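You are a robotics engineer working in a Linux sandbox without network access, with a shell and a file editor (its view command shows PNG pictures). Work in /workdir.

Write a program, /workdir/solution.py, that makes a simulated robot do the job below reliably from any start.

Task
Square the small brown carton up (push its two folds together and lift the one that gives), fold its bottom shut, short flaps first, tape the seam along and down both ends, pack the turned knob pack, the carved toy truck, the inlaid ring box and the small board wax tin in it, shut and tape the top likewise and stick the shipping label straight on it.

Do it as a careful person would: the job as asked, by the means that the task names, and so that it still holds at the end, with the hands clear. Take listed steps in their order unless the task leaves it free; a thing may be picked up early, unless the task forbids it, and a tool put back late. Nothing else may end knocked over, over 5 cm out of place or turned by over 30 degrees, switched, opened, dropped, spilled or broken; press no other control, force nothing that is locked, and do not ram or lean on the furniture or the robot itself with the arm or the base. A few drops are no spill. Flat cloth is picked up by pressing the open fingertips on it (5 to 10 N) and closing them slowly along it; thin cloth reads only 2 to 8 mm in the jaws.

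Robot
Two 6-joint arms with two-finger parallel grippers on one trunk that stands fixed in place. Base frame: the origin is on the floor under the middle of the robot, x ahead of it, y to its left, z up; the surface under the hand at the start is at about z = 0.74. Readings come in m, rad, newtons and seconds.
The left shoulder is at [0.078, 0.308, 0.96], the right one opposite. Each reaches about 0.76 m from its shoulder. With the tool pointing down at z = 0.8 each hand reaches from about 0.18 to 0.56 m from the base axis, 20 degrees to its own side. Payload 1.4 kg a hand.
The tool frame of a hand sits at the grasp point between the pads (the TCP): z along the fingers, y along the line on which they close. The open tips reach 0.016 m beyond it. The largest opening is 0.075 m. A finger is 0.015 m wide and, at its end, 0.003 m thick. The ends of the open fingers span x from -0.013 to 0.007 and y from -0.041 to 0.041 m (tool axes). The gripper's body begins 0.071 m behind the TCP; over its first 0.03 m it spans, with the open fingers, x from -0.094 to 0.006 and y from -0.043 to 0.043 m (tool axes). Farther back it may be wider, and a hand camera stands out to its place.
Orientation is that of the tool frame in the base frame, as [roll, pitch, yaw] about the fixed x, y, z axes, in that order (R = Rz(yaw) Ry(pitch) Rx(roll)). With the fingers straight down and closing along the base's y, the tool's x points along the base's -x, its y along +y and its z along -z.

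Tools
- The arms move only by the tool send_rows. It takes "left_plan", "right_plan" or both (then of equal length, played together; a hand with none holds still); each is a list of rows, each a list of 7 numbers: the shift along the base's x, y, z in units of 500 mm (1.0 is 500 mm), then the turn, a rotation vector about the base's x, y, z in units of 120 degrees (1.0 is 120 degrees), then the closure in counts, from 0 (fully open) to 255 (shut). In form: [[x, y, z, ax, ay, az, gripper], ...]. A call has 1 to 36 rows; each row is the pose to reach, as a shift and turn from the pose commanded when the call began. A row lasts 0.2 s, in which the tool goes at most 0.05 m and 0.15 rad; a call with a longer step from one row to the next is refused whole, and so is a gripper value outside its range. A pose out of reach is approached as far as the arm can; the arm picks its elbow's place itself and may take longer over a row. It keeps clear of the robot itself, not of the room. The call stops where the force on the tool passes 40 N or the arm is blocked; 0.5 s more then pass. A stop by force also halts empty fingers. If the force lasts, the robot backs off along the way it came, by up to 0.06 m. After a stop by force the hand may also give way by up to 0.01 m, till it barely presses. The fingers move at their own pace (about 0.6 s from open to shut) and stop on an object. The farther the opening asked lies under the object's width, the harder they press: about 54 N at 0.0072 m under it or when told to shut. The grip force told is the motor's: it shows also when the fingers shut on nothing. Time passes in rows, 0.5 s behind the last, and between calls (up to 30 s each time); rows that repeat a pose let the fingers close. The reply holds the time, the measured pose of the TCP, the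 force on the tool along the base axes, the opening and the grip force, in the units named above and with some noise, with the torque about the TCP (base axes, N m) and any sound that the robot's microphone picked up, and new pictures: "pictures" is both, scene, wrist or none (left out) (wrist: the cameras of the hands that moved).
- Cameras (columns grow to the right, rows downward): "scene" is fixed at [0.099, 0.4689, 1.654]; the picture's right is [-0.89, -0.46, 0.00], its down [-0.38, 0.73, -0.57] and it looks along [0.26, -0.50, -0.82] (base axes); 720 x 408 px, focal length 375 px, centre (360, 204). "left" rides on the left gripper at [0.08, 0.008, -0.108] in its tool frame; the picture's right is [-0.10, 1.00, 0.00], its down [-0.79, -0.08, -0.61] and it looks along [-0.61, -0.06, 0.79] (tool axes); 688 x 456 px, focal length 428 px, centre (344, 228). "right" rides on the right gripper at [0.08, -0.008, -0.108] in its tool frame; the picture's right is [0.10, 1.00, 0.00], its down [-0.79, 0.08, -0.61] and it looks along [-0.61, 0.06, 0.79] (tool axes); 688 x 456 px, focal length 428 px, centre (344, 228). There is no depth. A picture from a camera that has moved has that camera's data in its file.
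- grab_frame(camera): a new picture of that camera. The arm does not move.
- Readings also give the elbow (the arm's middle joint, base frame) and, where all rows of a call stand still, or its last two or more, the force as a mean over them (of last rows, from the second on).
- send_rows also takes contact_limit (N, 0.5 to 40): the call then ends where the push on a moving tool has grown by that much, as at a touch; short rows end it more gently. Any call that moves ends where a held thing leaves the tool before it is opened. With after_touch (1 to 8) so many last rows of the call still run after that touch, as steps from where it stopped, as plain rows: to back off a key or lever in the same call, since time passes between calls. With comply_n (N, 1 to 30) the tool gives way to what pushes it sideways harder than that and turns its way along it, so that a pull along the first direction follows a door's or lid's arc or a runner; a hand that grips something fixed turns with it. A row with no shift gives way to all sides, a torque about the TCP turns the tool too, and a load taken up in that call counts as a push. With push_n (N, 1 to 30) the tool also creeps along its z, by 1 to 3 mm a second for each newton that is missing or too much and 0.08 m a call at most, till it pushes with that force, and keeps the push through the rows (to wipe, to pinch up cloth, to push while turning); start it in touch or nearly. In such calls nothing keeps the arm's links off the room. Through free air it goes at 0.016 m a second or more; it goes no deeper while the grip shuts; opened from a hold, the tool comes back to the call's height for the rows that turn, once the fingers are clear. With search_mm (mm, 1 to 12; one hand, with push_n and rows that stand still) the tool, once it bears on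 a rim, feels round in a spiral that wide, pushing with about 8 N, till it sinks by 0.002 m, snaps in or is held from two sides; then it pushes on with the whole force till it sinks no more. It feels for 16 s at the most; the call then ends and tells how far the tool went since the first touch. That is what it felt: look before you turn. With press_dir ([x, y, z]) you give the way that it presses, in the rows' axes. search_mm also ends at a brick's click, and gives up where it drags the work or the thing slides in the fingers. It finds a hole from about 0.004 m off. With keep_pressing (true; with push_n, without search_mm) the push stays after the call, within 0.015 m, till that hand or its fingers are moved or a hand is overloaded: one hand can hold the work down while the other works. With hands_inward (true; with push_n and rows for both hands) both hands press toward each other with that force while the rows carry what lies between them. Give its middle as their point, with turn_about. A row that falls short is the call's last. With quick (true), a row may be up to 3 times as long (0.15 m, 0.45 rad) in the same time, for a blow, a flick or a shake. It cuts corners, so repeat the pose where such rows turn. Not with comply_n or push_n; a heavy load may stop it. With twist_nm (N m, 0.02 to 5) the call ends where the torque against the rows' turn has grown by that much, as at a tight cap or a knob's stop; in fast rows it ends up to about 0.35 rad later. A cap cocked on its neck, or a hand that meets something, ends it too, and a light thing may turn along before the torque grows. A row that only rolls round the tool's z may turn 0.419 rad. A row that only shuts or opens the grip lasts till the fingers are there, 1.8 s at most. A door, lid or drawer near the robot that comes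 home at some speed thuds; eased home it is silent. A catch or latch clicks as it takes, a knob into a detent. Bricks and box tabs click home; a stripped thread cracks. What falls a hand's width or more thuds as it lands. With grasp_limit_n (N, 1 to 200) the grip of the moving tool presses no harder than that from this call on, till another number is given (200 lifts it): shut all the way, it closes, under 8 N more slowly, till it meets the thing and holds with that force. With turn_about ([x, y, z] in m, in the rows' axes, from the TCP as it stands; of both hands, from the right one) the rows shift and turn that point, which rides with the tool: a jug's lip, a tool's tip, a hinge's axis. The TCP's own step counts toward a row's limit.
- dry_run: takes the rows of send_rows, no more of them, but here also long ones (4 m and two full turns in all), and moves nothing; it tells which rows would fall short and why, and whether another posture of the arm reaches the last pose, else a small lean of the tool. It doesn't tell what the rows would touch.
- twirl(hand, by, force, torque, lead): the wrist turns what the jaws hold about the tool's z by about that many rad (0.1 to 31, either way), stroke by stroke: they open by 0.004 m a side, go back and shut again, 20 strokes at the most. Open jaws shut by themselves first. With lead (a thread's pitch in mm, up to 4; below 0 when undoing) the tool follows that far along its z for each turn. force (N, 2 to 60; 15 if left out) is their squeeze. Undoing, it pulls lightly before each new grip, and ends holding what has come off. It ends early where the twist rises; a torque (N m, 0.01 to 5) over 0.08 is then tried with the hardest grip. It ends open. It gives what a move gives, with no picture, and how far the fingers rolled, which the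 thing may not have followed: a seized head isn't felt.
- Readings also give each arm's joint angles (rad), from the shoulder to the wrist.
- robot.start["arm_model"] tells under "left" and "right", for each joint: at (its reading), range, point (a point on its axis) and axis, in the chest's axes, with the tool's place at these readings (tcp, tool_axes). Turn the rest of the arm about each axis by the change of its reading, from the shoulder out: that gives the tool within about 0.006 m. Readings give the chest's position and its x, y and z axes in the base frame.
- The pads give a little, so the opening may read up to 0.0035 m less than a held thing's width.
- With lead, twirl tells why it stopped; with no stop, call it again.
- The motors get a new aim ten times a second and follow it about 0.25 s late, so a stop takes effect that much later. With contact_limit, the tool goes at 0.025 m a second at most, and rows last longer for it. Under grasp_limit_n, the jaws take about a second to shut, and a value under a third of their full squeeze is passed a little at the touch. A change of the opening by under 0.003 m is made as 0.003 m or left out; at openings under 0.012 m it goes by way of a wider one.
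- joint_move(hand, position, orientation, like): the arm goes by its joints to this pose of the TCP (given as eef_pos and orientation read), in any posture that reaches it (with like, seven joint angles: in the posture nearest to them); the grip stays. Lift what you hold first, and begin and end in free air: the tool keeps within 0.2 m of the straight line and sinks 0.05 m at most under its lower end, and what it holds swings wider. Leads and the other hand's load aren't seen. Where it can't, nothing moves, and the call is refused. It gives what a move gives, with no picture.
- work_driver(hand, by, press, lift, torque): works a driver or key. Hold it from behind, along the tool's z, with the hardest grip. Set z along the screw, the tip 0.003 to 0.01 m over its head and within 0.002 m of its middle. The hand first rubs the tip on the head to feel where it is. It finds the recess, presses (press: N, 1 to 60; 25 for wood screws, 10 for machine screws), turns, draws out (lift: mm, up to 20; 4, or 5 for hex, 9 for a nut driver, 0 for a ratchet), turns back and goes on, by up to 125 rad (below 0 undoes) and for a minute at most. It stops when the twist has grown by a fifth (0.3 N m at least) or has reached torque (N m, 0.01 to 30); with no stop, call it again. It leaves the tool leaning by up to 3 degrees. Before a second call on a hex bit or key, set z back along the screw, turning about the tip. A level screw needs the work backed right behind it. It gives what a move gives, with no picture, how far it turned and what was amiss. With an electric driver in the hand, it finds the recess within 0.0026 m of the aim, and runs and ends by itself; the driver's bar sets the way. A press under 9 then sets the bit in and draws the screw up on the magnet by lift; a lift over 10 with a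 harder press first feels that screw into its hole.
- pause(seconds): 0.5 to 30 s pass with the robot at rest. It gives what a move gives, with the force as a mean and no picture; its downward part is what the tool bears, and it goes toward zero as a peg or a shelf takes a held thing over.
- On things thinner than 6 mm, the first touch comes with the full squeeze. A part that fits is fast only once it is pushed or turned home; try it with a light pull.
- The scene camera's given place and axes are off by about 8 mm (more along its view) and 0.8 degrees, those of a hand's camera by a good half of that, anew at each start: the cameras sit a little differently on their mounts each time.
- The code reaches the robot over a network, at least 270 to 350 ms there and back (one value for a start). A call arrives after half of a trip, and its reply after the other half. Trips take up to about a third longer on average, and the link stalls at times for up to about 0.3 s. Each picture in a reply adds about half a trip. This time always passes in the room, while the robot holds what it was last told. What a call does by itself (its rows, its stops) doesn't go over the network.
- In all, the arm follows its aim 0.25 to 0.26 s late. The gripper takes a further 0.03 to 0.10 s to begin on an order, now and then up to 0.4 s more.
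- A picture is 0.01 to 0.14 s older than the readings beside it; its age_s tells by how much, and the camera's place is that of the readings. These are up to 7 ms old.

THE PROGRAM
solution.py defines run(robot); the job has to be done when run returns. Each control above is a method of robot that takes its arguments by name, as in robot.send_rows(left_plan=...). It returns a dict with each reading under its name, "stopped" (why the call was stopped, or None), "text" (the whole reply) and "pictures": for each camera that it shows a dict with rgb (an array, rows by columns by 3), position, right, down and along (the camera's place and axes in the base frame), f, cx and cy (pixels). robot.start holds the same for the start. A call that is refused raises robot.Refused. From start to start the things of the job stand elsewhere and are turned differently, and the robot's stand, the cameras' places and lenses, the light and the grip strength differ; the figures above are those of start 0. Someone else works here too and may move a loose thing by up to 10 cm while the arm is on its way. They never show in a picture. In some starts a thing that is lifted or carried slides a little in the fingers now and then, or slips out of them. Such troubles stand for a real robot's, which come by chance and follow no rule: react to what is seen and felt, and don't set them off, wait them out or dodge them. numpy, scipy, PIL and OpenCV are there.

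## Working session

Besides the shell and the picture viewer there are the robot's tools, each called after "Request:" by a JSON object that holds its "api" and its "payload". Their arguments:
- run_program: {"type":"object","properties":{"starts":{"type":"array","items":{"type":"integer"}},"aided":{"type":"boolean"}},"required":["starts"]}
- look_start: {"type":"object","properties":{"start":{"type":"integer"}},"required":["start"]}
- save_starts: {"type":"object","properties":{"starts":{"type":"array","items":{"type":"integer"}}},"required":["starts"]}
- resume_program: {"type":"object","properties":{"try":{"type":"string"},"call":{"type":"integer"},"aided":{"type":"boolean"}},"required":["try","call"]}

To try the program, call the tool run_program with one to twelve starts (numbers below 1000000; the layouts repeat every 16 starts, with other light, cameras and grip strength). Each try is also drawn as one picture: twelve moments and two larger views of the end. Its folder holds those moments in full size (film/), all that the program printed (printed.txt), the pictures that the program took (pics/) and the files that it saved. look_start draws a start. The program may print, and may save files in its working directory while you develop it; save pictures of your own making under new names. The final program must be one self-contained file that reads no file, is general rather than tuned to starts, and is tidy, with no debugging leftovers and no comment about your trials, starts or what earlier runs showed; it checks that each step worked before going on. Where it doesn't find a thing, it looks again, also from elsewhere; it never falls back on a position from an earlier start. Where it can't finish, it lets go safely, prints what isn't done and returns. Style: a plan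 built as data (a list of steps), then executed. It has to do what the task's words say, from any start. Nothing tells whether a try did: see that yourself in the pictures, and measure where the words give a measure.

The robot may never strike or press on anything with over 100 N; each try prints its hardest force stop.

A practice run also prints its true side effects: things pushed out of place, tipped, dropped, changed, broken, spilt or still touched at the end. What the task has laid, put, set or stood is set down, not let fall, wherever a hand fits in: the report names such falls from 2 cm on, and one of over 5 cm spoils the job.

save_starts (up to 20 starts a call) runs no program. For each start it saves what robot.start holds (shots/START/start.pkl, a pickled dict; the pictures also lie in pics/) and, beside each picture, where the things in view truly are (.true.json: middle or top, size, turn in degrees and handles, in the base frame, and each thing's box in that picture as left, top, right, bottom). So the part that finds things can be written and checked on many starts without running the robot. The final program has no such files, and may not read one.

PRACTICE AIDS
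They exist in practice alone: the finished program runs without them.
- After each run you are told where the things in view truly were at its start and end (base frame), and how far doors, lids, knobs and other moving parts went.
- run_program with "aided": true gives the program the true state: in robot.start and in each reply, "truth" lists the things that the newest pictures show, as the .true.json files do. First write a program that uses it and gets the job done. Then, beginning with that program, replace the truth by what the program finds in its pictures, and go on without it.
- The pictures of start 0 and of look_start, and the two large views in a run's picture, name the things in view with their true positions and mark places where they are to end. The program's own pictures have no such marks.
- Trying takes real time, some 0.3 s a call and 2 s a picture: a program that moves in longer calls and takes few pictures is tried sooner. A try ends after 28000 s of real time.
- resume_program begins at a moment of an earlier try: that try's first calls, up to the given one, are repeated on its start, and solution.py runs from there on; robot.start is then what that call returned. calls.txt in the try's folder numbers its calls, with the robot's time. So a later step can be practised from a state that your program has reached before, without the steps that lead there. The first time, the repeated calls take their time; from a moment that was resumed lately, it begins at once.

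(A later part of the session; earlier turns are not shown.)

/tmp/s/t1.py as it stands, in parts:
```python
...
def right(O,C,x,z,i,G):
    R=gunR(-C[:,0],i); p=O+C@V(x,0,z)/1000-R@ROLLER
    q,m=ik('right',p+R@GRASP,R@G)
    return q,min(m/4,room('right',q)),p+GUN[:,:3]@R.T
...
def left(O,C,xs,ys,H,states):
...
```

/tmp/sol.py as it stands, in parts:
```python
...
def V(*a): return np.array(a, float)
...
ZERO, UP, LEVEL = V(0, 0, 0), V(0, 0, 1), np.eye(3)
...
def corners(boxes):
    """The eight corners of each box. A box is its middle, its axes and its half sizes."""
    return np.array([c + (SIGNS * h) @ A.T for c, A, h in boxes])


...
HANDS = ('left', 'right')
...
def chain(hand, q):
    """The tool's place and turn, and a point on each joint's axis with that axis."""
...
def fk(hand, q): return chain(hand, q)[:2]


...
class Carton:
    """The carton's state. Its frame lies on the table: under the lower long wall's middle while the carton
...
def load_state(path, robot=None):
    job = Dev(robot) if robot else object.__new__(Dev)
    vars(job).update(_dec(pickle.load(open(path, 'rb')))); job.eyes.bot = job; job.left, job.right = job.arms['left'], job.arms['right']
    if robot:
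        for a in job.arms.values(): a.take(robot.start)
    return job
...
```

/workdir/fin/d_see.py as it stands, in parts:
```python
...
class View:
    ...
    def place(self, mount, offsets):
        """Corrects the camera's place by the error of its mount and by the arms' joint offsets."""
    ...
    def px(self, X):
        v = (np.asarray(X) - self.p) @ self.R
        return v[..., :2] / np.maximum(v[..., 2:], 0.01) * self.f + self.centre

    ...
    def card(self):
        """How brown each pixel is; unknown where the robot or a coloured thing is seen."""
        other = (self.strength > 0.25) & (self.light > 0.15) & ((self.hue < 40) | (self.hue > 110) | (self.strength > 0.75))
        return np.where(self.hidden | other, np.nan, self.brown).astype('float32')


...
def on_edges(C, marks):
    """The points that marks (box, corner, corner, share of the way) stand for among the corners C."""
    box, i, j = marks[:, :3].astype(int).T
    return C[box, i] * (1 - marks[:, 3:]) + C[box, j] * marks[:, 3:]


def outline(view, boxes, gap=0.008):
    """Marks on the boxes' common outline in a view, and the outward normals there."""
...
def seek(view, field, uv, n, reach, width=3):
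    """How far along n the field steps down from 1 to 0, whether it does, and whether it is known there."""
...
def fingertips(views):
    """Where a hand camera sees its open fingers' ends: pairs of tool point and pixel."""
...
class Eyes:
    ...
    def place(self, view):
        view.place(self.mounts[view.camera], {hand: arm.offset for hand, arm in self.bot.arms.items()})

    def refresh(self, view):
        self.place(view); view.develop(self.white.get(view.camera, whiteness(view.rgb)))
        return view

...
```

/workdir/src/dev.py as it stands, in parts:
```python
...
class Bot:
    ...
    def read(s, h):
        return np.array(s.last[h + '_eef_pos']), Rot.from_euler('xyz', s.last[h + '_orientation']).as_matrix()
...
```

```bash
cd /workdir; cat fin/d_see.py fin/f_job.py fin/z_plan.py src/devtail.py tools/b.sh tools/L.py tools/dry2.py
```

```text
# ---------------------------------------------------------------- seeing

HUES = {    # range of hue in degrees, and range of colour strength
    'card': (50, 74, 0.2, 0.6), 'ring box': (22, 48, 0.24, 0.9), 'red': (-12, 16, 0.45, 3), 'orange': (52, 80, 0.62, 3),
    'wax tin': (120, 178, 0.18, 3), 'knob pack': (200, 265, 0.25, 3)}


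def whiteness(rgb):
    """The colour of the table in a picture: that of its bluest part."""
    pixels = rgb[::3, ::3].reshape(-1, 3).astype(float)
    bright = pixels[(pixels[:, 2] >= np.percentile(pixels[:, 2], 85)) & (pixels.max(1) < 250)]
    white = np.median(bright if len(bright) else pixels, 0) + 2
    return white / white.max()


def grown(mask, pixels): return cv2.dilate(mask.astype('uint8'), np.ones((2 * pixels + 1,) * 2, 'uint8')) > 0


class View:
    """A picture, with the place of its camera and the arms as they were read."""

    def __init__(self, camera, picture, arms):
        self.camera, self.rgb, self.f = camera, picture['rgb'], picture['f']
        self.centre = V(picture['cx'] - 0.5, picture['cy'] - 0.5)
        u, _, vt = np.linalg.svd(np.array([picture['right'], picture['down'], picture['along']]).T)
        self.told = self.p, self.R = V(*picture['position']), u @ vt
        self.arms = {hand: (arm.q_read, arm.gap / 1000) for hand, arm in arms.items()}

    def place(self, mount, offsets):
        """Corrects the camera's place by the error of its mount and by the arms' joint offsets."""
        p, R = self.told; R = R @ rotv(mount[3:]); p = p + R @ mount[:3]
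        self.offsets = offsets
        if self.camera in HANDS:
            q = self.arms[self.camera][0]
            (p0, R0), (p1, R1) = fk(self.camera, q), fk(self.camera, q + offsets[self.camera])
            p, R = p1 + R1 @ R0.T @ (p - p0), R1 @ R0.T @ R
        self.p, self.R = p, R

    def develop(self, white):
        """Works out brightness, hue and colour strength against the table's colour, and what the robot hides."""
        rgb = (cv2.GaussianBlur(self.rgb.astype('float32'), (0, 0), 0.7) + 2) / white.astype('float32')
        self.hidden = self.robot_mask()
        rgb /= np.percentile(rgb.max(2)[~self.hidden], 88)
        red, green, blue = np.moveaxis(rgb + 0.01, 2, 0)
        a, b = np.log(red / green), np.log(green / blue)
        self.light, self.strength, self.hue = rgb.max(2), np.hypot(a, b), (np.degrees(np.arctan2(b, a)) + 60) % 360 - 60
        self.brown = np.clip((red - blue) / (red + green + blue + 0.05) / 0.16, 0, 1)

    def px(self, X):
        v = (np.asarray(X) - self.p) @ self.R
        return v[..., :2] / np.maximum(v[..., 2:], 0.01) * self.f + self.centre

    def ray(self, uv):
        uv = (np.asarray(uv, float) - self.centre) / self.f
        return np.concatenate([uv, np.ones_like(uv[..., :1])], -1) @ self.R.T

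    def on_level(self, uv, z):
        d = self.ray(uv)
        return self.p + d * ((z - self.p[2]) / np.minimum(d[..., 2:], -0.01))

    def cover(self, *clouds):
        """The pixels within the outlines of clouds of points."""
        mask = np.zeros(self.rgb.shape[:2], 'uint8')
        for X in clouds:
            X = X[(X - self.p) @ self.R[:, 2] > 0.02]
            if len(X) > 2: cv2.fillConvexPoly(mask, cv2.convexHull(np.clip(self.px(X), -2e4, 2e4).astype('int32')), 1)
        return mask > 0

    def robot_mask(self):
        clouds, own = [skin([SHELF], 0.05), skin([(V(-0.06, 0, 1.3), LEVEL, V(0.04, 0.04, 0.45))], 0.05)], []
        for hand, (q, gap) in self.arms.items():
            p, R, P, _ = chain(hand, q + self.offsets[hand])
            fingers = [p + finger_points(gap, side) @ R.T for side in (-1, 1)]
            if hand == self.camera:
                own = fingers
                continue
            links = [(P[0] - UP * 0.11, P[1], 0.05), (P[1], P[2], 0.045), (P[2], P[3], 0.05), (P[3], P[4], 0.045)]
            clouds += [np.vstack([c + BALL * r for c in np.linspace(a, b, 4)]) for a, b, r in links]
            clouds += [p + part @ R.T for part in (PALM[:84], PALM[84:88], PALM[88:])] + fingers
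        mask = grown(self.cover(*clouds), 4) | grown(self.cover(*own), 12)
        mask[380:] |= bool(own)
        return mask

    def colour(self, name):
        low, high, weak, strong = HUES[name]
        return (self.hue > low) & (self.hue < high) & (self.strength > weak) & (self.strength < strong) & (self.light > 0.12)

    def sample(self, field, uv, outside=np.nan):
        uv = uv.astype('float32')
        return cv2.remap(field.astype('float32'), uv[..., 0], uv[..., 1], cv2.INTER_LINEAR, borderValue=outside)

    def card(self):
        """How brown each pixel is; unknown where the robot or a coloured thing is seen."""
        other = (self.strength > 0.25) & (self.light > 0.15) & ((self.hue < 40) | (self.hue > 110) | (self.strength > 0.75))
        return np.where(self.hidden | other, np.nan, self.brown).astype('float32')


def ray_hits(origin, rays, boxes):
    """Whether each ray meets one of the boxes."""
    hit = np.zeros(len(rays), bool)
    for c, A, h in boxes:
        start, d = (origin - c) @ A, rays @ A + 1e-12
        a, b = (-h - start) / d, (h - start) / d
        enter = np.minimum(a, b).max(1)
        hit |= (enter < np.maximum(a, b).min(1)) & (enter > 0)
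    return hit


def on_edges(C, marks):
    """The points that marks (box, corner, corner, share of the way) stand for among the corners C."""
    box, i, j = marks[:, :3].astype(int).T
    return C[box, i] * (1 - marks[:, 3:]) + C[box, j] * marks[:, 3:]


def outline(view, boxes, gap=0.008):
    """Marks on the boxes' common outline in a view, and the outward normals there."""
    C = corners(boxes)
    marks = np.array([(b, i, j, (k + 0.5) / n) for b in range(len(C)) for i, j in EDGES
                      for n in [int(norm(C[b, i] - C[b, j]) / gap)] for k in range(n)])
    X = on_edges(C, marks); uv = view.px(X)
    d = view.px(on_edges(C, marks + V(0, 0, 0, 0.01))) - uv
    n = d[:, ::-1] * V(1, -1) / (norm(d, axis=1)[:, None] + 1e-9)
    a, b, far_a, far_b = (ray_hits(view.p, view.ray(uv + n * k), boxes) for k in (0.15, -0.15, 4, -4))
    good = (a != b) & (far_a == a) & (far_b == b) & ((X - view.p) @ view.R[:, 2] > 0.03)
    n[a] *= -1
    return marks[good], n[good]


def seek(view, field, uv, n, reach, width=3):
    """How far along n the field steps down from 1 to 0, whether it does, and whether it is known there."""
    k = np.arange(-reach - width, reach + width + 1); m = 2 * reach + 1
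    profile = view.sample(field, uv[:, None] + n[:, None] * k[:, None])
    drop = sum(profile[:, width - j:width - j + m] - profile[:, width + j:width + j + m] for j in range(1, width + 1)) / width
    known = np.isfinite(drop[:, reach]); drop = np.nan_to_num(drop, nan=-1)
    i = np.argmax(drop - 0.3 * np.abs(k[width:-width]) / reach, 1).clip(1, m - 2)
    a, b, c = (drop[np.arange(len(uv)), i + j] for j in (-1, 0, 1))
    return i - reach + np.clip(0.5 * (c - a) / np.maximum(2 * b - a - c, 1e-3), -1, 1), (b > 0.45) & (np.minimum(a, c) > 0), known


def fit_outline(views, build, x, spread, reaches, more=lambda x: []):
    """Fits x so that the boxes build(x) lie on the card's outline in the views, x staying within about spread.

    Gives x, the share of the visible outline that then fits, and how well each part of x is known.
    """
    start, fields = x, [v.card() for v in views]
    for reach in reaches:
        boxes = build(x); C = corners(boxes); found = []; seen = 0
        for view, field in zip(views, fields):
            marks, n = outline(view, boxes)
            if not len(marks): continue
            uv = view.px(on_edges(C, marks))
            d, good, known = seek(view, field, uv, n, max(3, int(reach * view.f / norm(view.p - C.mean((0, 1))) / 1000)))
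            found.append((view, marks[good], n[good], (uv + n * d[:, None])[good])); seen += known.sum()

        def misses(x):
            C = corners(build(x))
            return np.concatenate([((v.px(on_edges(C, m)) - uv) * n).sum(1) for v, m, n, uv in found] + [more(x), (x - start) / spread])

        fit = least_squares(misses, x, loss='cauchy', f_scale=max(1, reach / 8), max_nfev=6, x_scale=spread)
        x = fit.x
    build(x)
    fitting = (abs(fit.fun[:sum(len(f[1]) for f in found)]) < 1.8).sum()
    return x, fitting / max(seen, 1), np.sqrt(np.diag(np.linalg.inv(fit.jac.T @ fit.jac + np.diag(0.1 / spread ** 2))))


GRID = np.stack(np.meshgrid(np.arange(0.05, 0.85, 0.004), np.arange(-0.8, 0.5, 0.004), [TABLE], indexing='ij'), -1)[:, :, 0]


def from_above(view, field):
    """A field of a view, as it would lie on the table at the points of GRID; nan where that is not seen."""
    laid = view.sample(np.where(view.hidden, np.nan, field), view.px(GRID))
    return np.where((GRID - view.p) @ view.R[:, 2] > 0.05, laid, np.nan)


def flat_carton(views):
    """The rough spot of the flat carton: the rectangle with the most card in it and the least about it."""
    laid = np.array([from_above(v, v.colour('card') & (v.light > 0.4)) for v in views])
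    card = (np.nansum(laid - 0.5, 0) / np.maximum(np.isfinite(laid).sum(0), 1)).astype('float32')
    u, v = np.meshgrid(*[np.arange(-62, 63) * 4.0] * 2, indexing='ij'); best = (-np.inf,)
    for yaw in range(-150, 30, 3):
        d = outside(np.stack([u * cos(yaw) + v * sin(yaw), v * cos(yaw) - u * sin(yaw)], -1), V(185, 126))
        score = cv2.filter2D(card, -1, ((d < 0) - 1.0 * ((d > 0) & (d < 24))).astype('float32'), borderType=cv2.BORDER_CONSTANT)
        best = max(best, (score.max(), score.argmax(), yaw))
    if best[0] < 800: return None
    return V(*on_table(*GRID.reshape(-1, 3)[best[1], :2], best[2])(-75)[:2], best[2])


def slots_dark(views, carton):
    """How much darker than the card the slots between the upper flaps look, were the carton lying so."""
    at = carton.frame; dips = []
    for view in views:
        for y in (-110, -90, -70, 70, 90, 110):
            line = view.sample(np.where(view.hidden, np.nan, view.light), view.px([[at(40 + d, y, 10) for d in range(-14, 15)]]))
            if np.isfinite(line).all(): dips.append(1 - line.min() / np.median(line))
    return np.median(dips) if dips else 0


def fingertips(views):
    """Where a hand camera sees its open fingers' ends: pairs of tool point and pixel."""
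    view, found = views[0], []
    dark = np.median([v.light for v in views], 0); p, R = fk(view.camera, view.arms[view.camera][0] + view.offsets[view.camera])
    for side in (-1, 1):
        end = V(0.007, side * 0.0393, 0.016); x, y = view.px(p + R @ end).astype(int) - 45
        window = dark[y:y + 100, x:x + 90]
        labels = cv2.connectedComponents((window < 0.5 * np.median(window[:10]) + 0.06).astype('uint8'))[1]
        rows, columns = np.nonzero((labels == np.bincount(labels[-1], labels[-1] > 0).argmax()) & (labels > 0))
        if len(rows) and rows.min() > 0: found.append((end, V(x + columns[rows < rows.min() + 4].mean(), y + rows.min() - 0.5)))
    return found


class Eyes:
    """The three cameras: the errors of their mounts, and the table's colour in each."""

    def __init__(self, bot):
        self.bot, self.white = bot, {}
        self.mounts = {camera: np.zeros(6) for camera in (*HANDS, 'scene')}

    def place(self, view):
        view.place(self.mounts[view.camera], {hand: arm.offset for hand, arm in self.bot.arms.items()})

    def refresh(self, view):
        self.place(view); view.develop(self.white.get(view.camera, whiteness(view.rgb)))
        return view

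    def look(self, camera):
        return self.refresh(View(camera, self.bot.call('grab_frame', camera=camera)['pictures'][camera], self.bot.arms))

    def calibrate(self, views, spot):
        """Finds joint offsets and camera mounts from views of the flat carton. Gives the carton and the fit's share."""
        for camera in self.mounts:
            self.white[camera] = np.median([whiteness(v.rgb) for v in views if v.camera == camera], 0)
        own = {hand: [self.refresh(v) for v in views if v.camera == hand] for hand in HANDS}
        tips = [(own[hand][0], *pair) for hand in HANDS for pair in fingertips(own[hand])]

        def build(x):
            for k, camera in enumerate(self.mounts): self.mounts[camera] = x[3 + 6 * k:9 + 6 * k]
            self.bot.left.offset, self.bot.right.offset = x[21:27], x[27:]
            for view in views: self.place(view)
            return Carton(x[:3]).boxes()

        def tip_misses(x):
            poses = [fk(v.camera, v.arms[v.camera][0] + v.offsets[v.camera]) for v, _, _ in tips]
            return np.repeat([v.px(p + R @ end) - uv for (v, end, uv), (p, R) in zip(tips, poses)], 8) / 2

        mount = V(3, 3, 5, 7, 7, 7) / 1000
        spread = np.r_[0.03, 0.03, 4, mount, mount, mount * 2.5, [0.02, 0.02, 0.03, 0.04, 0.04, 0.04] * 2]
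        x = np.r_[spot, *self.mounts.values(), self.bot.left.offset, self.bot.right.offset]
        x, share, _ = fit_outline(views, build, x, spread, (50, 45, 30, 18, 10, 6, 4), tip_misses)
        for view in views: self.refresh(view)
        for arm in self.bot.arms.values(): arm.q = arm.q_read + arm.offset
        return Carton(x[:3]), share

# ---------------------------------------------------------------- the job's state

REST = {'left': Way(V(0.26, 0.40, 0.99), tool(25, 10), pt=ZERO), 'right': Way(V(0.26, -0.44, 0.99), tool(-30, 10), pt=ZERO)}
CAMERA_AT = {hand: V(0.08, 0.008 * SIDE[hand], -0.108) for hand in HANDS}


def camera_axes(hand):
    """A hand camera's right, down and along in the tool frame, as columns."""
    along, down = unit((-0.61, -0.06 * SIDE[hand], 0.79)), V(-0.79, -0.08 * SIDE[hand], -0.61)
    right = unit(np.cross(down, along))
    return np.c_[right, np.cross(along, right), along]


def watching(hand, eye, target, roll):
    """The waypoint that puts a hand's camera at eye, with target above the fingers in its picture."""
    along = unit(target - eye); down = rotv(along * rad(roll)) @ unit(np.cross(along, np.cross(V(1, 0, 0), along)))
    R = np.c_[np.cross(down, along), down, along] @ Rx(-13) @ camera_axes(hand).T
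    return Way(eye, R, 75, pt=CAMERA_AT[hand])


class Job(Bot):
    """The robot, its cameras and what it knows of the table."""

    def __init__(self, robot):
        super().__init__(robot)
        self.carton, self.spots = None, {}      # spots: x, y and yaw of each thing that stands on the table
        self.near, self.side = 0.35, 0.3        # the table's near edge (x) and left edge (y)

    def boxes(self, *without):
        """What stands on the table, as boxes."""
        things = [box for name, spot in self.spots.items() if name not in without for box in shape(name, spot)]
        return things + ([] if 'carton' in without else self.carton.boxes())

    def rest(self, *hands, boxes=None):
        for hand in hands or HANDS:
            if norm(self.arms[hand].goal(ZERO).p - REST[hand].p) > 0.03:
                self.travel(hand, REST[hand], boxes or self.boxes())

    def viewpoints(self, hand, targets, boxes, reach):
        """One viewpoint on each target, in postures that differ as much as they can, in a short order."""
        points, other = hand_points(0.075), balls(OTHER[hand], self.arms[OTHER[hand]].q)
        chosen = []
        for target in targets:
            fine = []
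            for _ in range(600):
                slant = unit(V(*self.rng.normal(size=2) * 0.55, 1))
                way = watching(hand, target + slant * self.rng.uniform(*reach), target, self.rng.uniform(-180, 180))
                q, margin = way.solve(hand)
                ordinary = margin > 0.2 and slant[2] > 0.6 and chain(hand, q)[2][3:, 0].min() > 0.14 and abs(q[4] - math.pi / 2) < 0.9
                if ordinary and clearance(hand, q, points, boxes, other) > 0.035:
                    fine.append((min([norm((q - c) * V(1.5, 1.5, 1.5, 1, 1, 0.6)) for c, _ in chosen] + [9]), q, way))
                    if len(fine) == 25: break
            if fine: chosen.append(max(fine, key=lambda f: f[0])[1:])
        q = self.arms[hand].q
        while chosen:
            q, way = chosen.pop(int(np.argmin([abs(c - q).max() for c, _ in chosen])))
            yield way

    def tour(self, hand, targets, boxes, reach=(0.27, 0.42)):
        """Takes a hand's picture of each target that it can get a view of."""
        for way in self.viewpoints(hand, targets, boxes, reach):
            try: self.travel(hand, way, boxes)
            except Trouble: continue
            yield self.eyes.look(hand)


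UNEXPLORED = [(V(0.5, 0, TABLE), LEVEL, V(0.4, 1, 0.09)), (V(0.86, -0.3, TABLE), LEVEL, V(0.3, 0.4, 0.4)),
              (V(0.4, 0.9, 1), LEVEL, V(1, 0.33, 1)), (V(0.4, -1, 1), LEVEL, V(1, 0.28, 1))]
OVERVIEW = {'left': [(0.27, 0.2), (0.5, 0.25), (0.52, 0.05)], 'right': [(0.45, -0.5), (0.64, -0.3), (0.24, -0.35)]}
CARTON_MARKS = {'left': [(-70, -70), (-70, 70), (-40, 0), (0, -60), (0, 60), (-70, 0)],
                'right': [(-50, -70), (-50, 70), (200, -70), (200, 70), (75, 0), (150, 0)]}


def survey(job):
    """Looks at the table from many postures, and calibrates arms and cameras on the flat carton."""
    first = [job.eyes.refresh(View(camera, job.robot.start['pictures'][camera], job.arms)) for camera in ('scene', 'right')]
    job.rest(boxes=UNEXPLORED)
    views = job.views = [job.eyes.look('scene')]
    spot = flat_carton(first + views)
    for hand in ('right', 'left'):
        views += job.tour(hand, [V(x, y, TABLE) for x, y in OVERVIEW[hand]], UNEXPLORED, (0.36, 0.48))
        if spot is None: spot = flat_carton(views)
        if spot is None: raise Trouble('the flat carton is not to be seen')
        views += job.tour(hand, [on_table(*spot)(*mark) for mark in CARTON_MARKS[hand]], UNEXPLORED)
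        job.rest(hand, boxes=UNEXPLORED)
    job.rough = spot
    job.carton, share = job.eyes.calibrate(views, spot)
    print(share)

PLAN = [('survey', survey)]

# ======== dev
import pickle, time
def fmt(v, k=0): return '[' + ' '.join(f'{x:.{k}f}' for x in v) + ']'
def _slim(v):
    w = copy.copy(v)
    for k in ('light', 'strength', 'hue', 'brown', 'hidden'): vars(w).pop(k, None)
    return w
class Dev(Job):
    n = 0; T = {}; trace = False; shots = []
    def call(s, name, **a):
        r = Job.call(s, name, **a); s.n += 1
        if r.get('truth'): s.T = {**s.T, **{t['name'].replace('small brown ', ''): t for t in r['truth']}}
        if r.get('stopped') or 'out of reach' in r.get('text', ''): print(f'  #{s.n} NOTE', str(r['stopped'])[:90], [l[:120] for l in r['text'].split('\n') if 'reach' in l])
        s.heard = [l for l in r.get('text', '').split('\n') if l.startswith('heard')]
        if s.heard and not s.trace: print(f'  #{s.n}', *s.heard)
        return r
    def move(s, ways, **k):
        ok = Job.move(s, ways, **k)
        if s.trace and not any(w.joints for ws in ways.values() for w in (ws if isinstance(ws, list) else [ws])): s.say({h: (w[-1] if isinstance(w, list) else w).pt for h, w in ways.items()})
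        return ok
    def say(s, pts):
        o = f'#{s.n}'; at = s.carton.frame
        for h, pt in pts.items():
            a = s.arms[h]; o += f" {h[0]}{fmt(at.local(a.pose(pt)[0]))} F{fmt(a.exerts(pt) @ at.R)}" + (f' g{a.gap:.0f}' if 0.5 < a.gap < 73 else '')
        print(o, s.state(), *s.heard)
    def state(s):
        T = s.T
        o = ' '.join(f"{''.join(w[0] for w in n.split()[1:-1])}{'W' if 'wall' in n else ''}={t['now']:.0f}" for n, t in sorted(T.items()) if 'now' in t and abs(t['now']) >= 1.5 and n not in ('carton back wall', 'carton right wall') and (s.carton.lower.min() < 45 or 'bottom' not in n))
        if 'carton' in T: o += f" c{fmt(V(*T['carton']['centre']) * 1000)}{T['carton']['yaw']:.0f}/{T['carton']['tilt']}"
        return o
def _enc(o):
    if isinstance(o, (Arm, Eyes, Carton, Frame, Way, View)): return ('@', type(o).__name__, {k: _enc(v) for k, v in vars(_slim(o) if isinstance(o, View) else o).items() if k != 'bot'})
    if isinstance(o, dict): return {k: _enc(v) for k, v in o.items()}
    if isinstance(o, (list, tuple)): return type(o)(map(_enc, o))
    return o
def _dec(o):
    if isinstance(o, tuple) and len(o) == 3 and isinstance(o[0], str) and o[0] == '@':
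        x = object.__new__(globals()[o[1]]); vars(x).update(_dec(o[2])); return x
    if isinstance(o, dict): return {k: _dec(v) for k, v in o.items()}
    if isinstance(o, (list, tuple)): return type(o)(map(_dec, o))
    return o
def save_state(job, path, views=False):
    pickle.dump(_enc({k: v for k, v in vars(job).items() if k not in ('robot', 'reply', 'left', 'right', 'trace') and (views or k != 'views')}), open(path, 'wb'))
def load_state(path, robot=None):
    job = Dev(robot) if robot else object.__new__(Dev)
    vars(job).update(_dec(pickle.load(open(path, 'rb')))); job.eyes.bot = job; job.left, job.right = job.arms['left'], job.arms['right']
    if robot:
        for a in job.arms.values(): a.take(robot.start)
    return job
def run(robot):
    import traceback
    job = load_state(f'/workdir/runs/{RESUME}/s{FIRST}.pkl', robot) if RESUME else Dev(robot)
    for k, (what, step, *args) in enumerate(PLAN):
        if not FIRST <= k <= LAST: continue
        job.trace = k in TRACE; t = time.process_time()
        try: step(job, *args)
        except Exception as e:
            print(f'FAILED {k} {what} #{job.n}:', e if isinstance(e, Trouble) else traceback.format_exc()[-900:]); save_state(job, 'fail.pkl', True); return
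        save_state(job, f's{k + 1}.pkl', k == 0); vars(job).pop('views', None)
        print(f'{k} {what} #{job.n} t{job.reply.get("time_s", 0):.0f} cpu{time.process_time() - t:.0f}', job.state() if job.trace else '')
#!/bin/bash
# b.sh FIRST LAST TRACE [resume run] [extra file]
cd /workdir; cat fin/*.py src/devtail.py $5 > solution.py; echo "FIRST, LAST, TRACE, RESUME = $1, $2, [$3], '$4'" >> solution.py; python3 -m py_compile solution.py
import glob,sys,os
sys.path.insert(0,'/workdir/tools')
exec(''.join(open(f).read() for f in sorted(glob.glob('/workdir/fin/*.py'))+['/workdir/src/devtail.py']))
def save(ims,cols,scale=1,name='a'):
    ims=[cv2.resize(np.ascontiguousarray(i),None,fx=scale,fy=scale,interpolation=cv2.INTER_AREA) for i in ims];h=max(i.shape[0] for i in ims);w=max(i.shape[1] for i in ims)
    S=np.zeros((h*-(-len(ims)//cols),w*cols,3),'uint8')
    for k,i in enumerate(ims):S[k//cols*h:k//cols*h+i.shape[0],k%cols*w:k%cols*w+i.shape[1]]=i
    cv2.imwrite(f'/workdir/pics/{name}.png',S[...,::-1])
def drawn(v,boxes,im=None,col=(255,0,255)):
    im=v.rgb.copy() if im is None else im;m,n=outline(v,boxes,0.004)
    if len(m):
        for u in v.px(on_edges(corners(boxes),m)):
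            x,y=np.round(u).astype(int)
            if 0<=y<im.shape[0] and 0<=x<im.shape[1]:im[y,x]=col
    return im
# ideal robot, pictures repeated: catches slips in the code
import sys,pickle,numpy as np,os,time
from scipy.spatial.transform import Rotation as Rot
class R:
    Refused=KeyError
    def __init__(s,st): s.start=st; s.st=dict(st,stopped=None,text='')
    def send_rows(s,**k):
        for h in('left','right'):
            if h+'_plan' in k:
                P=np.array(k[h+'_plan']);assert len(P)<=36
                s.st[h+'_eef_pos']=np.array(s.st[h+'_eef_pos'])+P[-1,:3]*0.5
                s.st[h+'_orientation']=(Rot.from_rotvec(P[-1,3:6]*np.radians(120))*Rot.from_euler('xyz',s.st[h+'_orientation'])).as_euler('xyz')
        s.st['time_s']+=len(P)*0.2+0.9
        return dict(s.st)
    def grab_frame(s,**k): return dict(s.st)
    def pause(s,**k): return dict(s.st)
if __name__=='__main__':
    os.chdir('/tmp');g={};exec(open('/workdir/solution.py').read(),g)
    for k in sys.argv[1:]: g['run'](R(pickle.load(open(f'/workdir/shots/{k}/start.pkl','rb'))))
```

```bash
cd /workdir; ls runs | tail -8; ls runs/063_start3 runs/063_start3/pics | head -50; cat > /tmp/c1.py <<'E'
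exec(open('/workdir/tools/L.py').read())
import time
for r in ['062_start12','063_start3','063_start4','063_start9','063_start10']:
    job=load_state(f'/workdir/runs/{r}/s1.pkl')
    c=job.T.get('carton')
    print(r,np.round(job.carton.spot*[1000,1000,1],1),c and (c['centre'],c['yaw']), [k for k in job.T])
    print('  ',np.round(np.degrees(job.left.offset),1),np.round(np.degrees(job.right.offset),1))
    print('  ',{k:np.round(v*1000,1).tolist() for k,v in job.eyes.mounts.items()})
E
python3 /tmp/c1.py
```

```text
062_start0
062_start10
062_start12
062_start3
063_start10
063_start3
063_start4
063_start9
runs/063_start3:
calls.txt
film
film.png
pics
printed.txt
s1.pkl
solution.py

runs/063_start3/pics:
000_left.json
000_left.png
000_right.json
000_right.png
000_scene.json
000_scene.png
003_scene.json
003_scene.png
005_right.json
005_right.png
009_right.json
009_right.png
012_right.json
012_right.png
014_right.json
014_right.png
017_right.json
017_right.png
021_right.json
021_right.png
024_right.json
024_right.png
026_right.json
026_right.png
030_left.json
030_left.png
033_left.json
033_left.png
036_left.json
036_left.png
038_left.json
038_left.png
041_left.json
041_left.png
043_left.json
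043_left.png
046_left.json
046_left.png
048_left.json
048_left.png
062_start12 [ 3.554e+02 -1.889e+02 -2.000e-01] ([0.362, -0.193, 0.742], -1.0) ['turned knob pack', 'carton inside', 'carved toy truck', 'inlaid ring box', 'small board wax tin', 'shipping label', 'carton left top flap', 'carton left wall', 'carton front top flap', 'carton left bottom flap', 'carton front bottom flap', 'carton back top flap', 'carton back wall', 'carton back bottom flap', 'label feeder', 'red tape gun', 'carton leaflet', 'carton right bottom flap', 'carton']
   [-0.3 -0.   1.3 -0.  -0.   0.2] [ 0.3 -0.7  0.9 -0.3 -1.1  0.7]
   {'left': [-0.9, -7.1, -9.0, -9.5, 14.5, 1.1], 'right': [3.2, -0.7, 2.9, 1.2, 0.0, 2.1], 'scene': [4.1, 1.2, -2.4, 8.9, -3.8, 7.8]}
063_start3 [ 302.7 -241.3  -65.9] ([0.302, -0.241, 0.742], -66.0) ['turned knob pack', 'carton inside', 'carved toy truck', 'inlaid ring box', 'small board wax tin', 'shipping label', 'carton left wall', 'carton left top flap', 'carton front top flap', 'carton left bottom flap', 'carton front bottom flap', 'carton back wall', 'carton back top flap', 'carton back bottom flap', 'label feeder', 'carton leaflet', 'red tape gun', 'carton']
   [-0.3  0.7 -0.  -0.9 -0.3 -2.1] [-0.8  0.5 -0.3 -0.4 -1.3  0.6]
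   {'left': [-2.4, 3.7, -5.3, -8.6, 2.8, 3.4], 'right': [-1.1, 0.6, -2.1, -4.4, 1.0, -19.6], 'scene': [-3.2, 0.7, -8.8, 5.2, -1.2, 14.0]}
063_start4 [ 552.4 -212.7 -120.5] ([0.551, -0.217, 0.742], -120.0) ['turned knob pack', 'carton inside', 'carved toy truck', 'inlaid ring box', 'small board wax tin', 'shipping label', 'carton back bottom flap', 'carton back wall', 'carton front bottom flap', 'carton left bottom flap', 'carton left wall', 'carton back top flap', 'carton front top flap', 'carton left top flap', 'carton right bottom flap', 'carton right wall', 'carton right top flap', 'label feeder', 'carton', 'red tape gun']
   [ 0.1 -0.1  0.8 -1.6 -0.2 -4.7] [-0.8 -0.7  0.2 -0.6 -2.6 -0.2]
   {'left': [-4.8, 0.1, -9.9, -16.5, 9.9, -0.5], 'right': [-3.9, -1.0, 1.3, -17.1, 3.9, 3.4], 'scene': [-2.4, 14.3, -9.4, 0.2, -1.8, 4.9]}
063_start9 [ 459.1 -125.8  -93.6] ([0.464, -0.133, 0.742], -95.0) ['carton', 'turned knob pack', 'carton inside', 'carved toy truck', 'inlaid ring box', 'small board wax tin', 'shipping label', 'carton left bottom flap', 'carton front bottom flap', 'carton left wall', 'carton back bottom flap', 'carton left top flap', 'carton back wall', 'carton front top flap', 'carton back top flap', 'label feeder', 'red tape gun', 'carton right bottom flap', 'carton right wall', 'carton right top flap']
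   [-1.5  1.  -0.3  4.2 -0.5 -0.6] [ 1.4 -0.1  0.  -0.1  0.2 -3.8]
   {'left': [0.5, 0.7, 4.1, -0.6, -2.4, 14.7], 'right': [-2.4, -2.5, -3.1, -0.5, -1.5, -4.4], 'scene': [-0.3, 1.0, -3.6, 12.7, -3.5, -33.9]}
063_start10 [ 441.4 -163.8    2.6] ([0.448, -0.163, 0.742], 2.0) ['carton', 'turned knob pack', 'carton inside', 'carved toy truck', 'inlaid ring box', 'small board wax tin', 'shipping label', 'carton left wall', 'carton left top flap', 'carton left bottom flap', 'carton front top flap', 'carton front bottom flap', 'red tape gun', 'carton back wall', 'carton back top flap', 'carton back bottom flap', 'carton leaflet', 'label feeder', 'carton right top flap']
   [-0.5  0.   0.2  2.3  0.  -0.8] [ 0.3  0.3  0.6  0.3  0.  -5.4]
   {'left': [-1.6, -1.4, 7.4, -3.8, 9.3, -2.5], 'right': [1.1, -2.6, -1.6, -6.3, -9.8, -1.3], 'scene': [1.2, 1.5, -1.3, -4.4, 2.8, -8.5]}
```

```bash
cd /workdir; cat tools/truth.py; ls shots; cat shots/3/pics/000_scene.true.json | head -c 3000
```

```text
import json,glob,numpy as np,math
XE=[.242,.18,.297,.166,.345,.184,.242,.28,.30,.226,.23,.2,.195,.184,.16,.2]
def things(k):
    T={}
    for f in glob.glob(f'/workdir/shots/{k}/pics/*.true.json'):
        for t in json.load(open(f))['things']: T[t['name'].replace('small brown ','')]=t
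    return T
0
1
10
11
12
13
14
15
2
3
4
5
6
7
8
9
{"time_s": 0.0, "things": [{"name": "turned knob pack", "centre": [0.52, 0.119, 0.758], "size": [0.08, 0.048, 0.036], "yaw": -159.0, "tilt": 0, "foot_top_z": [0.74, 0.776], "box": [278, 101, 313, 145]}, {"name": "small brown carton inside", "top": [0.262, -0.26, 0.818], "size": [0.208, 0.138], "yaw": -66.0}, {"name": "carved toy truck", "centre": [0.278, -0.017, 0.759], "size": [0.092, 0.044, 0.038], "yaw": 30.0, "tilt": 0, "foot_top_z": [0.74, 0.778], "box": [344, 204, 381, 247]}, {"name": "inlaid ring box", "centre": [0.394, 0.002, 0.759], "size": [0.052, 0.052, 0.038], "yaw": -19.0, "tilt": 0, "foot_top_z": [0.74, 0.778], "box": [336, 158, 365, 190]}, {"name": "small board wax tin", "centre": [0.284, 0.165, 0.755], "size": [0.056, 0.056, 0.03], "yaw": -17.0, "tilt": 0, "foot_top_z": [0.74, 0.77], "box": [264, 214, 291, 241]}, {"name": "shipping label", "centre": [0.488, -0.011, 0.815], "size": [0.076, 0.114, 0.0], "yaw": -88.0, "tilt": 0, "foot_top_z": [0.814, 0.816], "box": [334, 97, 374, 151]}, {"name": "small brown carton left wall", "centre": [0.288, -0.209, 0.748], "moves": "turns", "axis": [-0.91, -0.41, 0.0], "pivot": [0.319, -0.278, 0.749], "now": 2.0, "shut_open": [90.0, 0.0], "box": [409, 183, 491, 252]}, {"name": "small brown carton left top flap", "centre": [0.365, -0.174, 0.748], "handles": [[0.392, -0.162, 0.748]], "moves": "turns", "axis": [-0.41, 0.91, -0.03], "pivot": [0.33, -0.19, 0.748], "now": 0.0, "shut_open": [90.0, 0.0], "box": [394, 157, 468, 213]}, {"name": "small brown carton front top flap", "centre": [0.383, -0.205, 0.742], "handles": [[0.41, -0.192, 0.742]], "moves": "turns", "axis": [0.41, -0.91, 0.0], "pivot": [0.348, -0.22, 0.742], "now": 0.0, "shut_open": [90.0, 0.0], "box": [393, 156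, 469, 212]}, {"name": "small brown carton left bottom flap", "centre": [0.21, -0.244, 0.748], "handles": [[0.193, -0.278, 0.749]], "moves": "turns", "axis": [0.41, -0.91, 0.03], "pivot": [0.245, -0.228, 0.748], "now": 0.0, "shut_open": [90.0, 0.0], "box": [432, 221, 508, 271]}, {"name": "small brown carton front bottom flap", "centre": [0.221, -0.278, 0.742], "handles": [[0.179, -0.257, 0.742]], "moves": "turns", "axis": [-0.41, 0.91, 0.0], "pivot": [0.256, -0.262, 0.742], "now": 0.0, "shut_open": [90.0, 0.0], "box": [433, 222, 511, 269]}, {"name": "small brown carton back wall", "centre": [0.364, -0.378, 0.751], "moves": "turns", "axis": [-0.91, -0.41, 0.0], "pivot": [0.409, -0.478, 0.749], "now": 178.0, "shut_open": [90.0, 0.0], "box": [468, 160, 543, 222]}, {"name": "small brown carton back top flap", "centre": [0.445, -0.341, 0.751], "handles": [[0.472, -0.329, 0.751]], "moves": "turns", "axis": [-0.41, 0.91, 0.0], "pivot": [0.41, -0.357, 0.751], "now": 0.0, "shut_open": [90.0, 0.0], "box": [458, 147, 493, 180]}, {"name": "small brown carton back bottom flap", "centre": [0.283, -0.414, 0.751], "handles": [[0.27, -0.459, 0.751]], "moves": "turns", "axis": [0.41, -0.91, 0.0], "pivot": [0.318, -0.399, 0.751], "now": 0.0, "shut_op
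```

```bash
cd /workdir; cat > /tmp/c2.py <<'E'
exec(open('/workdir/tools/L.py').read())
def grav(hand,q):
    p,R,P,A=chain(hand,q)
    masses=[(1,(P[1]+P[2])/2,1.0),(2,(P[2]+P[3])/2,0.9),(3,(P[3]+P[4])/2,0.4),(5,p+R@V(-.03,0,-.1),0.7)]
    return np.array([sum(np.cross(c-P[j],-UP*9.8*m)@A[j] for k,c,m in masses if k>=j) for j in range(6)])
def prep(r):
    job=load_state(f'/workdir/runs/{r}/s1.pkl'); E=job.eyes; views=[E.refresh(v) for v in job.views]
    boxes=job.carton.boxes(); C=corners(boxes); found=[]
    for v in views:
        m,n=outline(v,boxes)
        if not len(m): continue
        uv=v.px(on_edges(C,m)); d,good,known=seek(v,v.card(),uv,n,5)
        found.append((v,m[good],n[good],(uv+n*d[:,None])[good]))
        if v.camera in HANDS: v.g=grav(v.camera,v.arms[v.camera][0])
    own={h:[v for v in views if v.camera==h] for h in HANDS}
    tips=[(own[h][0],*pr) for h in HANDS for pr in fingertips(own[h])]
    return job,views,found,tips
if __name__=='__main__':
  for r in ['062_start12','063_start3','063_start4','063_start9','063_start10']:
    job,views,found,tips=prep(r); T=job.T['carton']; tr=V(*T['centre'][:2],T['yaw'])
    mount=V(3,3,5,7,7,7)/1000
    for mode in ('plain','fixed','sag','sagfixed','sign','signfixed'):
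        spread=np.r_[0.03,0.03,4,mount,mount,mount*2.5,[0.02,0.02,0.03,0.04,0.04,0.04]*2,[1e-7]*6,[1e-7]*6]
        if 'fixed' in mode: spread[:3]=(0.0003,0.0003,0.3)
        if 'sag' in mode: spread[33:39]=(1e-7,.003,.003,.02,.02,.02)
        if 'sign' in mode: spread[39:45]=(1e-7,1e-7,1e-7,.02,.02,.02)
        x0=np.r_[tr if 'fixed' in mode else job.carton.spot,np.zeros(42)]
        def res(x):
            for v in views:
                k=('left','right','scene').index(v.camera)
                off={'left':x[21:27],'right':x[27:33]}
                if v.camera in HANDS and hasattr(v,'g'): off[v.camera]=off[v.camera]+x[33:39]*v.g+x[39:45]*np.tanh(v.g/0.03)
                v.place(x[3+6*k:9+6*k],off)
            C=corners(Carton(x[:3]).boxes())
            poses=[fk(v.camera,v.arms[v.camera][0]+v.offsets[v.camera]) for v,_,_ in tips]
            return np.concatenate([((v.px(on_edges(C,m))-uv)*n).sum(1) for v,m,n,uv in found]+[np.repeat([v.px(p+R@e)-uv for (v,e,uv),(p,R) in zip(tips,poses)],8)/2,(x-x0)/spread])
        x=np.r_[job.carton.spot,*job.eyes.mounts.values(),job.left.offset,job.right.offset,np.zeros(12)]
        f=least_squares(res,x,loss='cauchy',x_scale=np.maximum(spread,1e-7),max_nfev=25)
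        n=sum(len(q[1]) for q in found)
        print(r,mode,'cost %.0f'%f.cost,'n',n,'med %.2f'%np.median(abs(f.fun[:n])),np.round((f.x[:3]-tr)*[1000,1000,1],1),np.round(np.degrees(f.x[21:33]),1), np.round(f.x[34:39]*1000,1) if 'sag' in mode else '',np.round(f.x[42:45]*1000,1) if 'sign' in mode else '')
E
time python3 /tmp/c2.py
```

```text
062_start12 plain cost 405 n 1278 med 0.44 [-6.4  3.8  0.8] [-0.3 -0.1  1.4 -0.1 -0.   0.3  0.2 -0.6  0.8 -0.3 -1.1  0.6]  
062_start12 fixed cost 412 n 1278 med 0.44 [-6.4  3.8  0.8] [-0.3 -0.1  1.4 -0.1 -0.   0.3  0.2 -0.7  0.8 -0.3 -1.1  0.7]  
062_start12 sag cost 292 n 1278 med 0.42 [-5.   2.1  0.7] [-0.3 -1.3  1.4 -0.4  0.1  0.3 -0.  -1.2  0.2  0.2 -1.1 -0.1] [ 1.4  1.7  8.8  7.8 83.3] 
062_start12 sagfixed cost 298 n 1278 med 0.43 [-4.9  2.   0.7] [-0.3 -1.3  1.4 -0.3  0.2  0.3 -0.  -1.2  0.2  0.2 -1.1 -0.1] [ 1.3  1.5  9.   7.3 83. ] 
062_start12 sign cost 322 n 1278 med 0.46 [-4.8  2.2  0.6] [-0.3 -0.4  1.2  0.   0.1  0.2  0.  -0.6  0.5  0.1 -1.1  0.4]  [2.9 1.5 4.4]
062_start12 signfixed cost 328 n 1278 med 0.45 [-4.8  2.1  0.6] [-0.3 -0.4  1.3 -0.1  0.1  0.2  0.  -0.6  0.5  0.1 -1.1  0.4]  [2.9 1.4 4.3]
063_start3 plain cost 289 n 1110 med 0.34 [ 0.7 -0.3  0.1] [-0.3  0.7  0.  -0.9 -0.3 -2.1 -0.8  0.5 -0.3 -0.4 -1.3  0.6]  
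063_start3 fixed cost 290 n 1110 med 0.35 [ 0.6 -0.2  0.2] [-0.3  0.7  0.  -0.9 -0.3 -2.1 -0.8  0.5 -0.3 -0.4 -1.3  0.6]  
063_start3 sag cost 203 n 1110 med 0.27 [-0.2  1.2  0.1] [-0.  -1.3 -0.5 -1.3  0.  -2.1 -0.7 -2.1  0.2 -1.1 -1.3 -0.6] [ 3.3  5.9 12.   7.9 87.8] 
063_start3 sagfixed cost 205 n 1110 med 0.26 [-0.1  1.   0.1] [-0.  -1.3 -0.5 -1.2  0.  -2.1 -0.8 -2.   0.2 -1.1 -1.3 -0.6] [ 3.3  5.8 12.1  7.5 88.2] 
063_start3 sign cost 259 n 1110 med 0.31 [1.1 0.3 0.4] [-0.3  0.5  0.3 -1.2 -0.3 -2.  -0.5  0.4 -0.9  0.2 -1.1  0.8]  [2.9 4.5 0.5]
063_start3 signfixed cost 260 n 1110 med 0.33 [0.3 0.  0.2] [-0.3  0.5  0.3 -1.1 -0.3 -2.1 -0.7  0.4 -0.4 -0.3 -1.2 -0.1]  [1.4 3.6 0.7]
063_start4 plain cost 275 n 1096 med 0.32 [ 1.5  4.  -0.5] [ 0.1 -0.1  0.8 -1.6 -0.2 -4.7 -0.8 -0.7  0.2 -0.5 -2.6 -0.3]  
063_start4 fixed cost 280 n 1096 med 0.33 [ 1.5  3.9 -0.5] [ 0.1 -0.1  0.7 -1.6 -0.2 -4.7 -0.8 -0.7  0.2 -0.5 -2.6 -0.3]  
063_start4 sag cost 185 n 1096 med 0.29 [ 1.1  0.5 -1. ] [ 0.2 -1.6  1.3 -2.5 -0.4 -5.2 -1.1 -2.2  1.5 -1.5 -2.5 -0.3] [ 2.7 -0.2 13.4 -1.3  5.4] 
063_start4 sagfixed cost 187 n 1096 med 0.29 [ 0.8  0.1 -1. ] [ 0.2 -1.6  1.2 -2.5 -0.4 -5.2 -1.2 -2.3  1.5 -1.5 -2.5 -0.3] [ 2.7  0.  13.2 -0.1  7.2] 
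063_start4 sign cost 244 n 1096 med 0.27 [ 3.6  1.9 -0.7] [ 0.   0.4  0.6 -2.  -0.3 -4.4 -1.  -0.4  0.1 -0.5 -2.6 -0.4]  [-3.5 -3.   2.8]
063_start4 signfixed cost 248 n 1096 med 0.28 [ 3.8  0.1 -0.9] [ 0.1  0.6  0.4 -2.1 -0.3 -4.5 -1.2 -0.3 -0.  -0.6 -2.6 -0.3]  [-3.4 -3.4  2.3]
063_start9 plain cost 331 n 1254 med 0.36 [-5.6  8.4  1.6] [-1.6  0.9 -0.1  4.2 -0.6  0.8  1.6 -0.   0.  -0.1  0.3 -3.9]  
063_start9 fixed cost 340 n 1254 med 0.42 [-4.7  6.5  1.3] [-1.4  1.  -0.4  4.2 -0.5 -0.8  1.3 -0.   0.  -0.1  0.3 -3.9]  
063_start9 sag cost 277 n 1254 med 0.29 [-7.   8.7  1.4] [-1.3 -1.1  0.8  3.7 -0.4 -1.1  1.8 -1.8  0.9 -0.7  0.4 -4.3] [ 2.1  1.8  4.8  7.6 -1.2] 
063_start9 sagfixed cost 285 n 1254 med 0.29 [-7.   8.6  1.4] [-1.3 -1.1  0.7  3.7 -0.4 -1.1  1.8 -1.8  0.9 -0.7  0.4 -4.3] [ 2.1  1.8  4.8  7.7 -1. ] 
063_start9 sign cost 311 n 1254 med 0.33 [-7.3  9.4  1.5] [-1.7  0.4  0.2  4.3 -0.9  1.6  1.8 -0.2  0.1 -0.   0.3 -3.6]  [1.8 4.1 2. ]
063_start9 signfixed cost 320 n 1254 med 0.33 [-7.2  9.3  1.5] [-1.7  0.4  0.2  4.3 -0.9  1.6  1.8 -0.2  0.1 -0.   0.3 -3.6]  [1.8 4.1 1.9]
063_start10 plain cost 266 n 1086 med 0.43 [-6.6 -0.6  0.6] [-0.5  0.1  0.1  2.3  0.1 -0.8  0.3  0.3  0.5  0.3  0.  -5.4]  
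063_start10 fixed cost 271 n 1086 med 0.44 [-6.4 -0.2  0.7] [-0.5  0.1  0.1  2.3  0.1 -0.7  0.3  0.3  0.5  0.3  0.  -5.4]  
063_start10 sag cost 216 n 1086 med 0.34 [-7.1  0.4  0.6] [-0.5 -0.5 -0.6  2.1  0.2 -0.7  0.4 -0.6 -0.2  0.5 -0.  -5.2] [ 0.6  4.3  9.3  0.2 37.5] 
063_start10 sagfixed cost 221 n 1086 med 0.34 [-7.2  0.1  0.5] [-0.5 -0.5 -0.7  2.1  0.2 -0.7  0.3 -0.6 -0.2  0.5 -0.  -5.2] [ 0.6  4.5  8.9 -0.2 37.2] 
063_start10 sign cost 229 n 1086 med 0.39 [-4.3  3.7  1.3] [-0.9  0.3 -0.1  2.3  0.  -0.4  0.9  0.8 -0.5  0.7  0.2 -5.8]  [3.4 3.  0.6]
063_start10 signfixed cost 236 n 1086 med 0.39 [-4.4  3.7  1.3] [-0.9  0.3 -0.1  2.3  0.  -0.4  0.9  0.8 -0.5  0.7  0.2 -5.8]  [3.4 3.  0.6]
real	0m49.161s
user	1m30.094s
sys	0m0.292s
```

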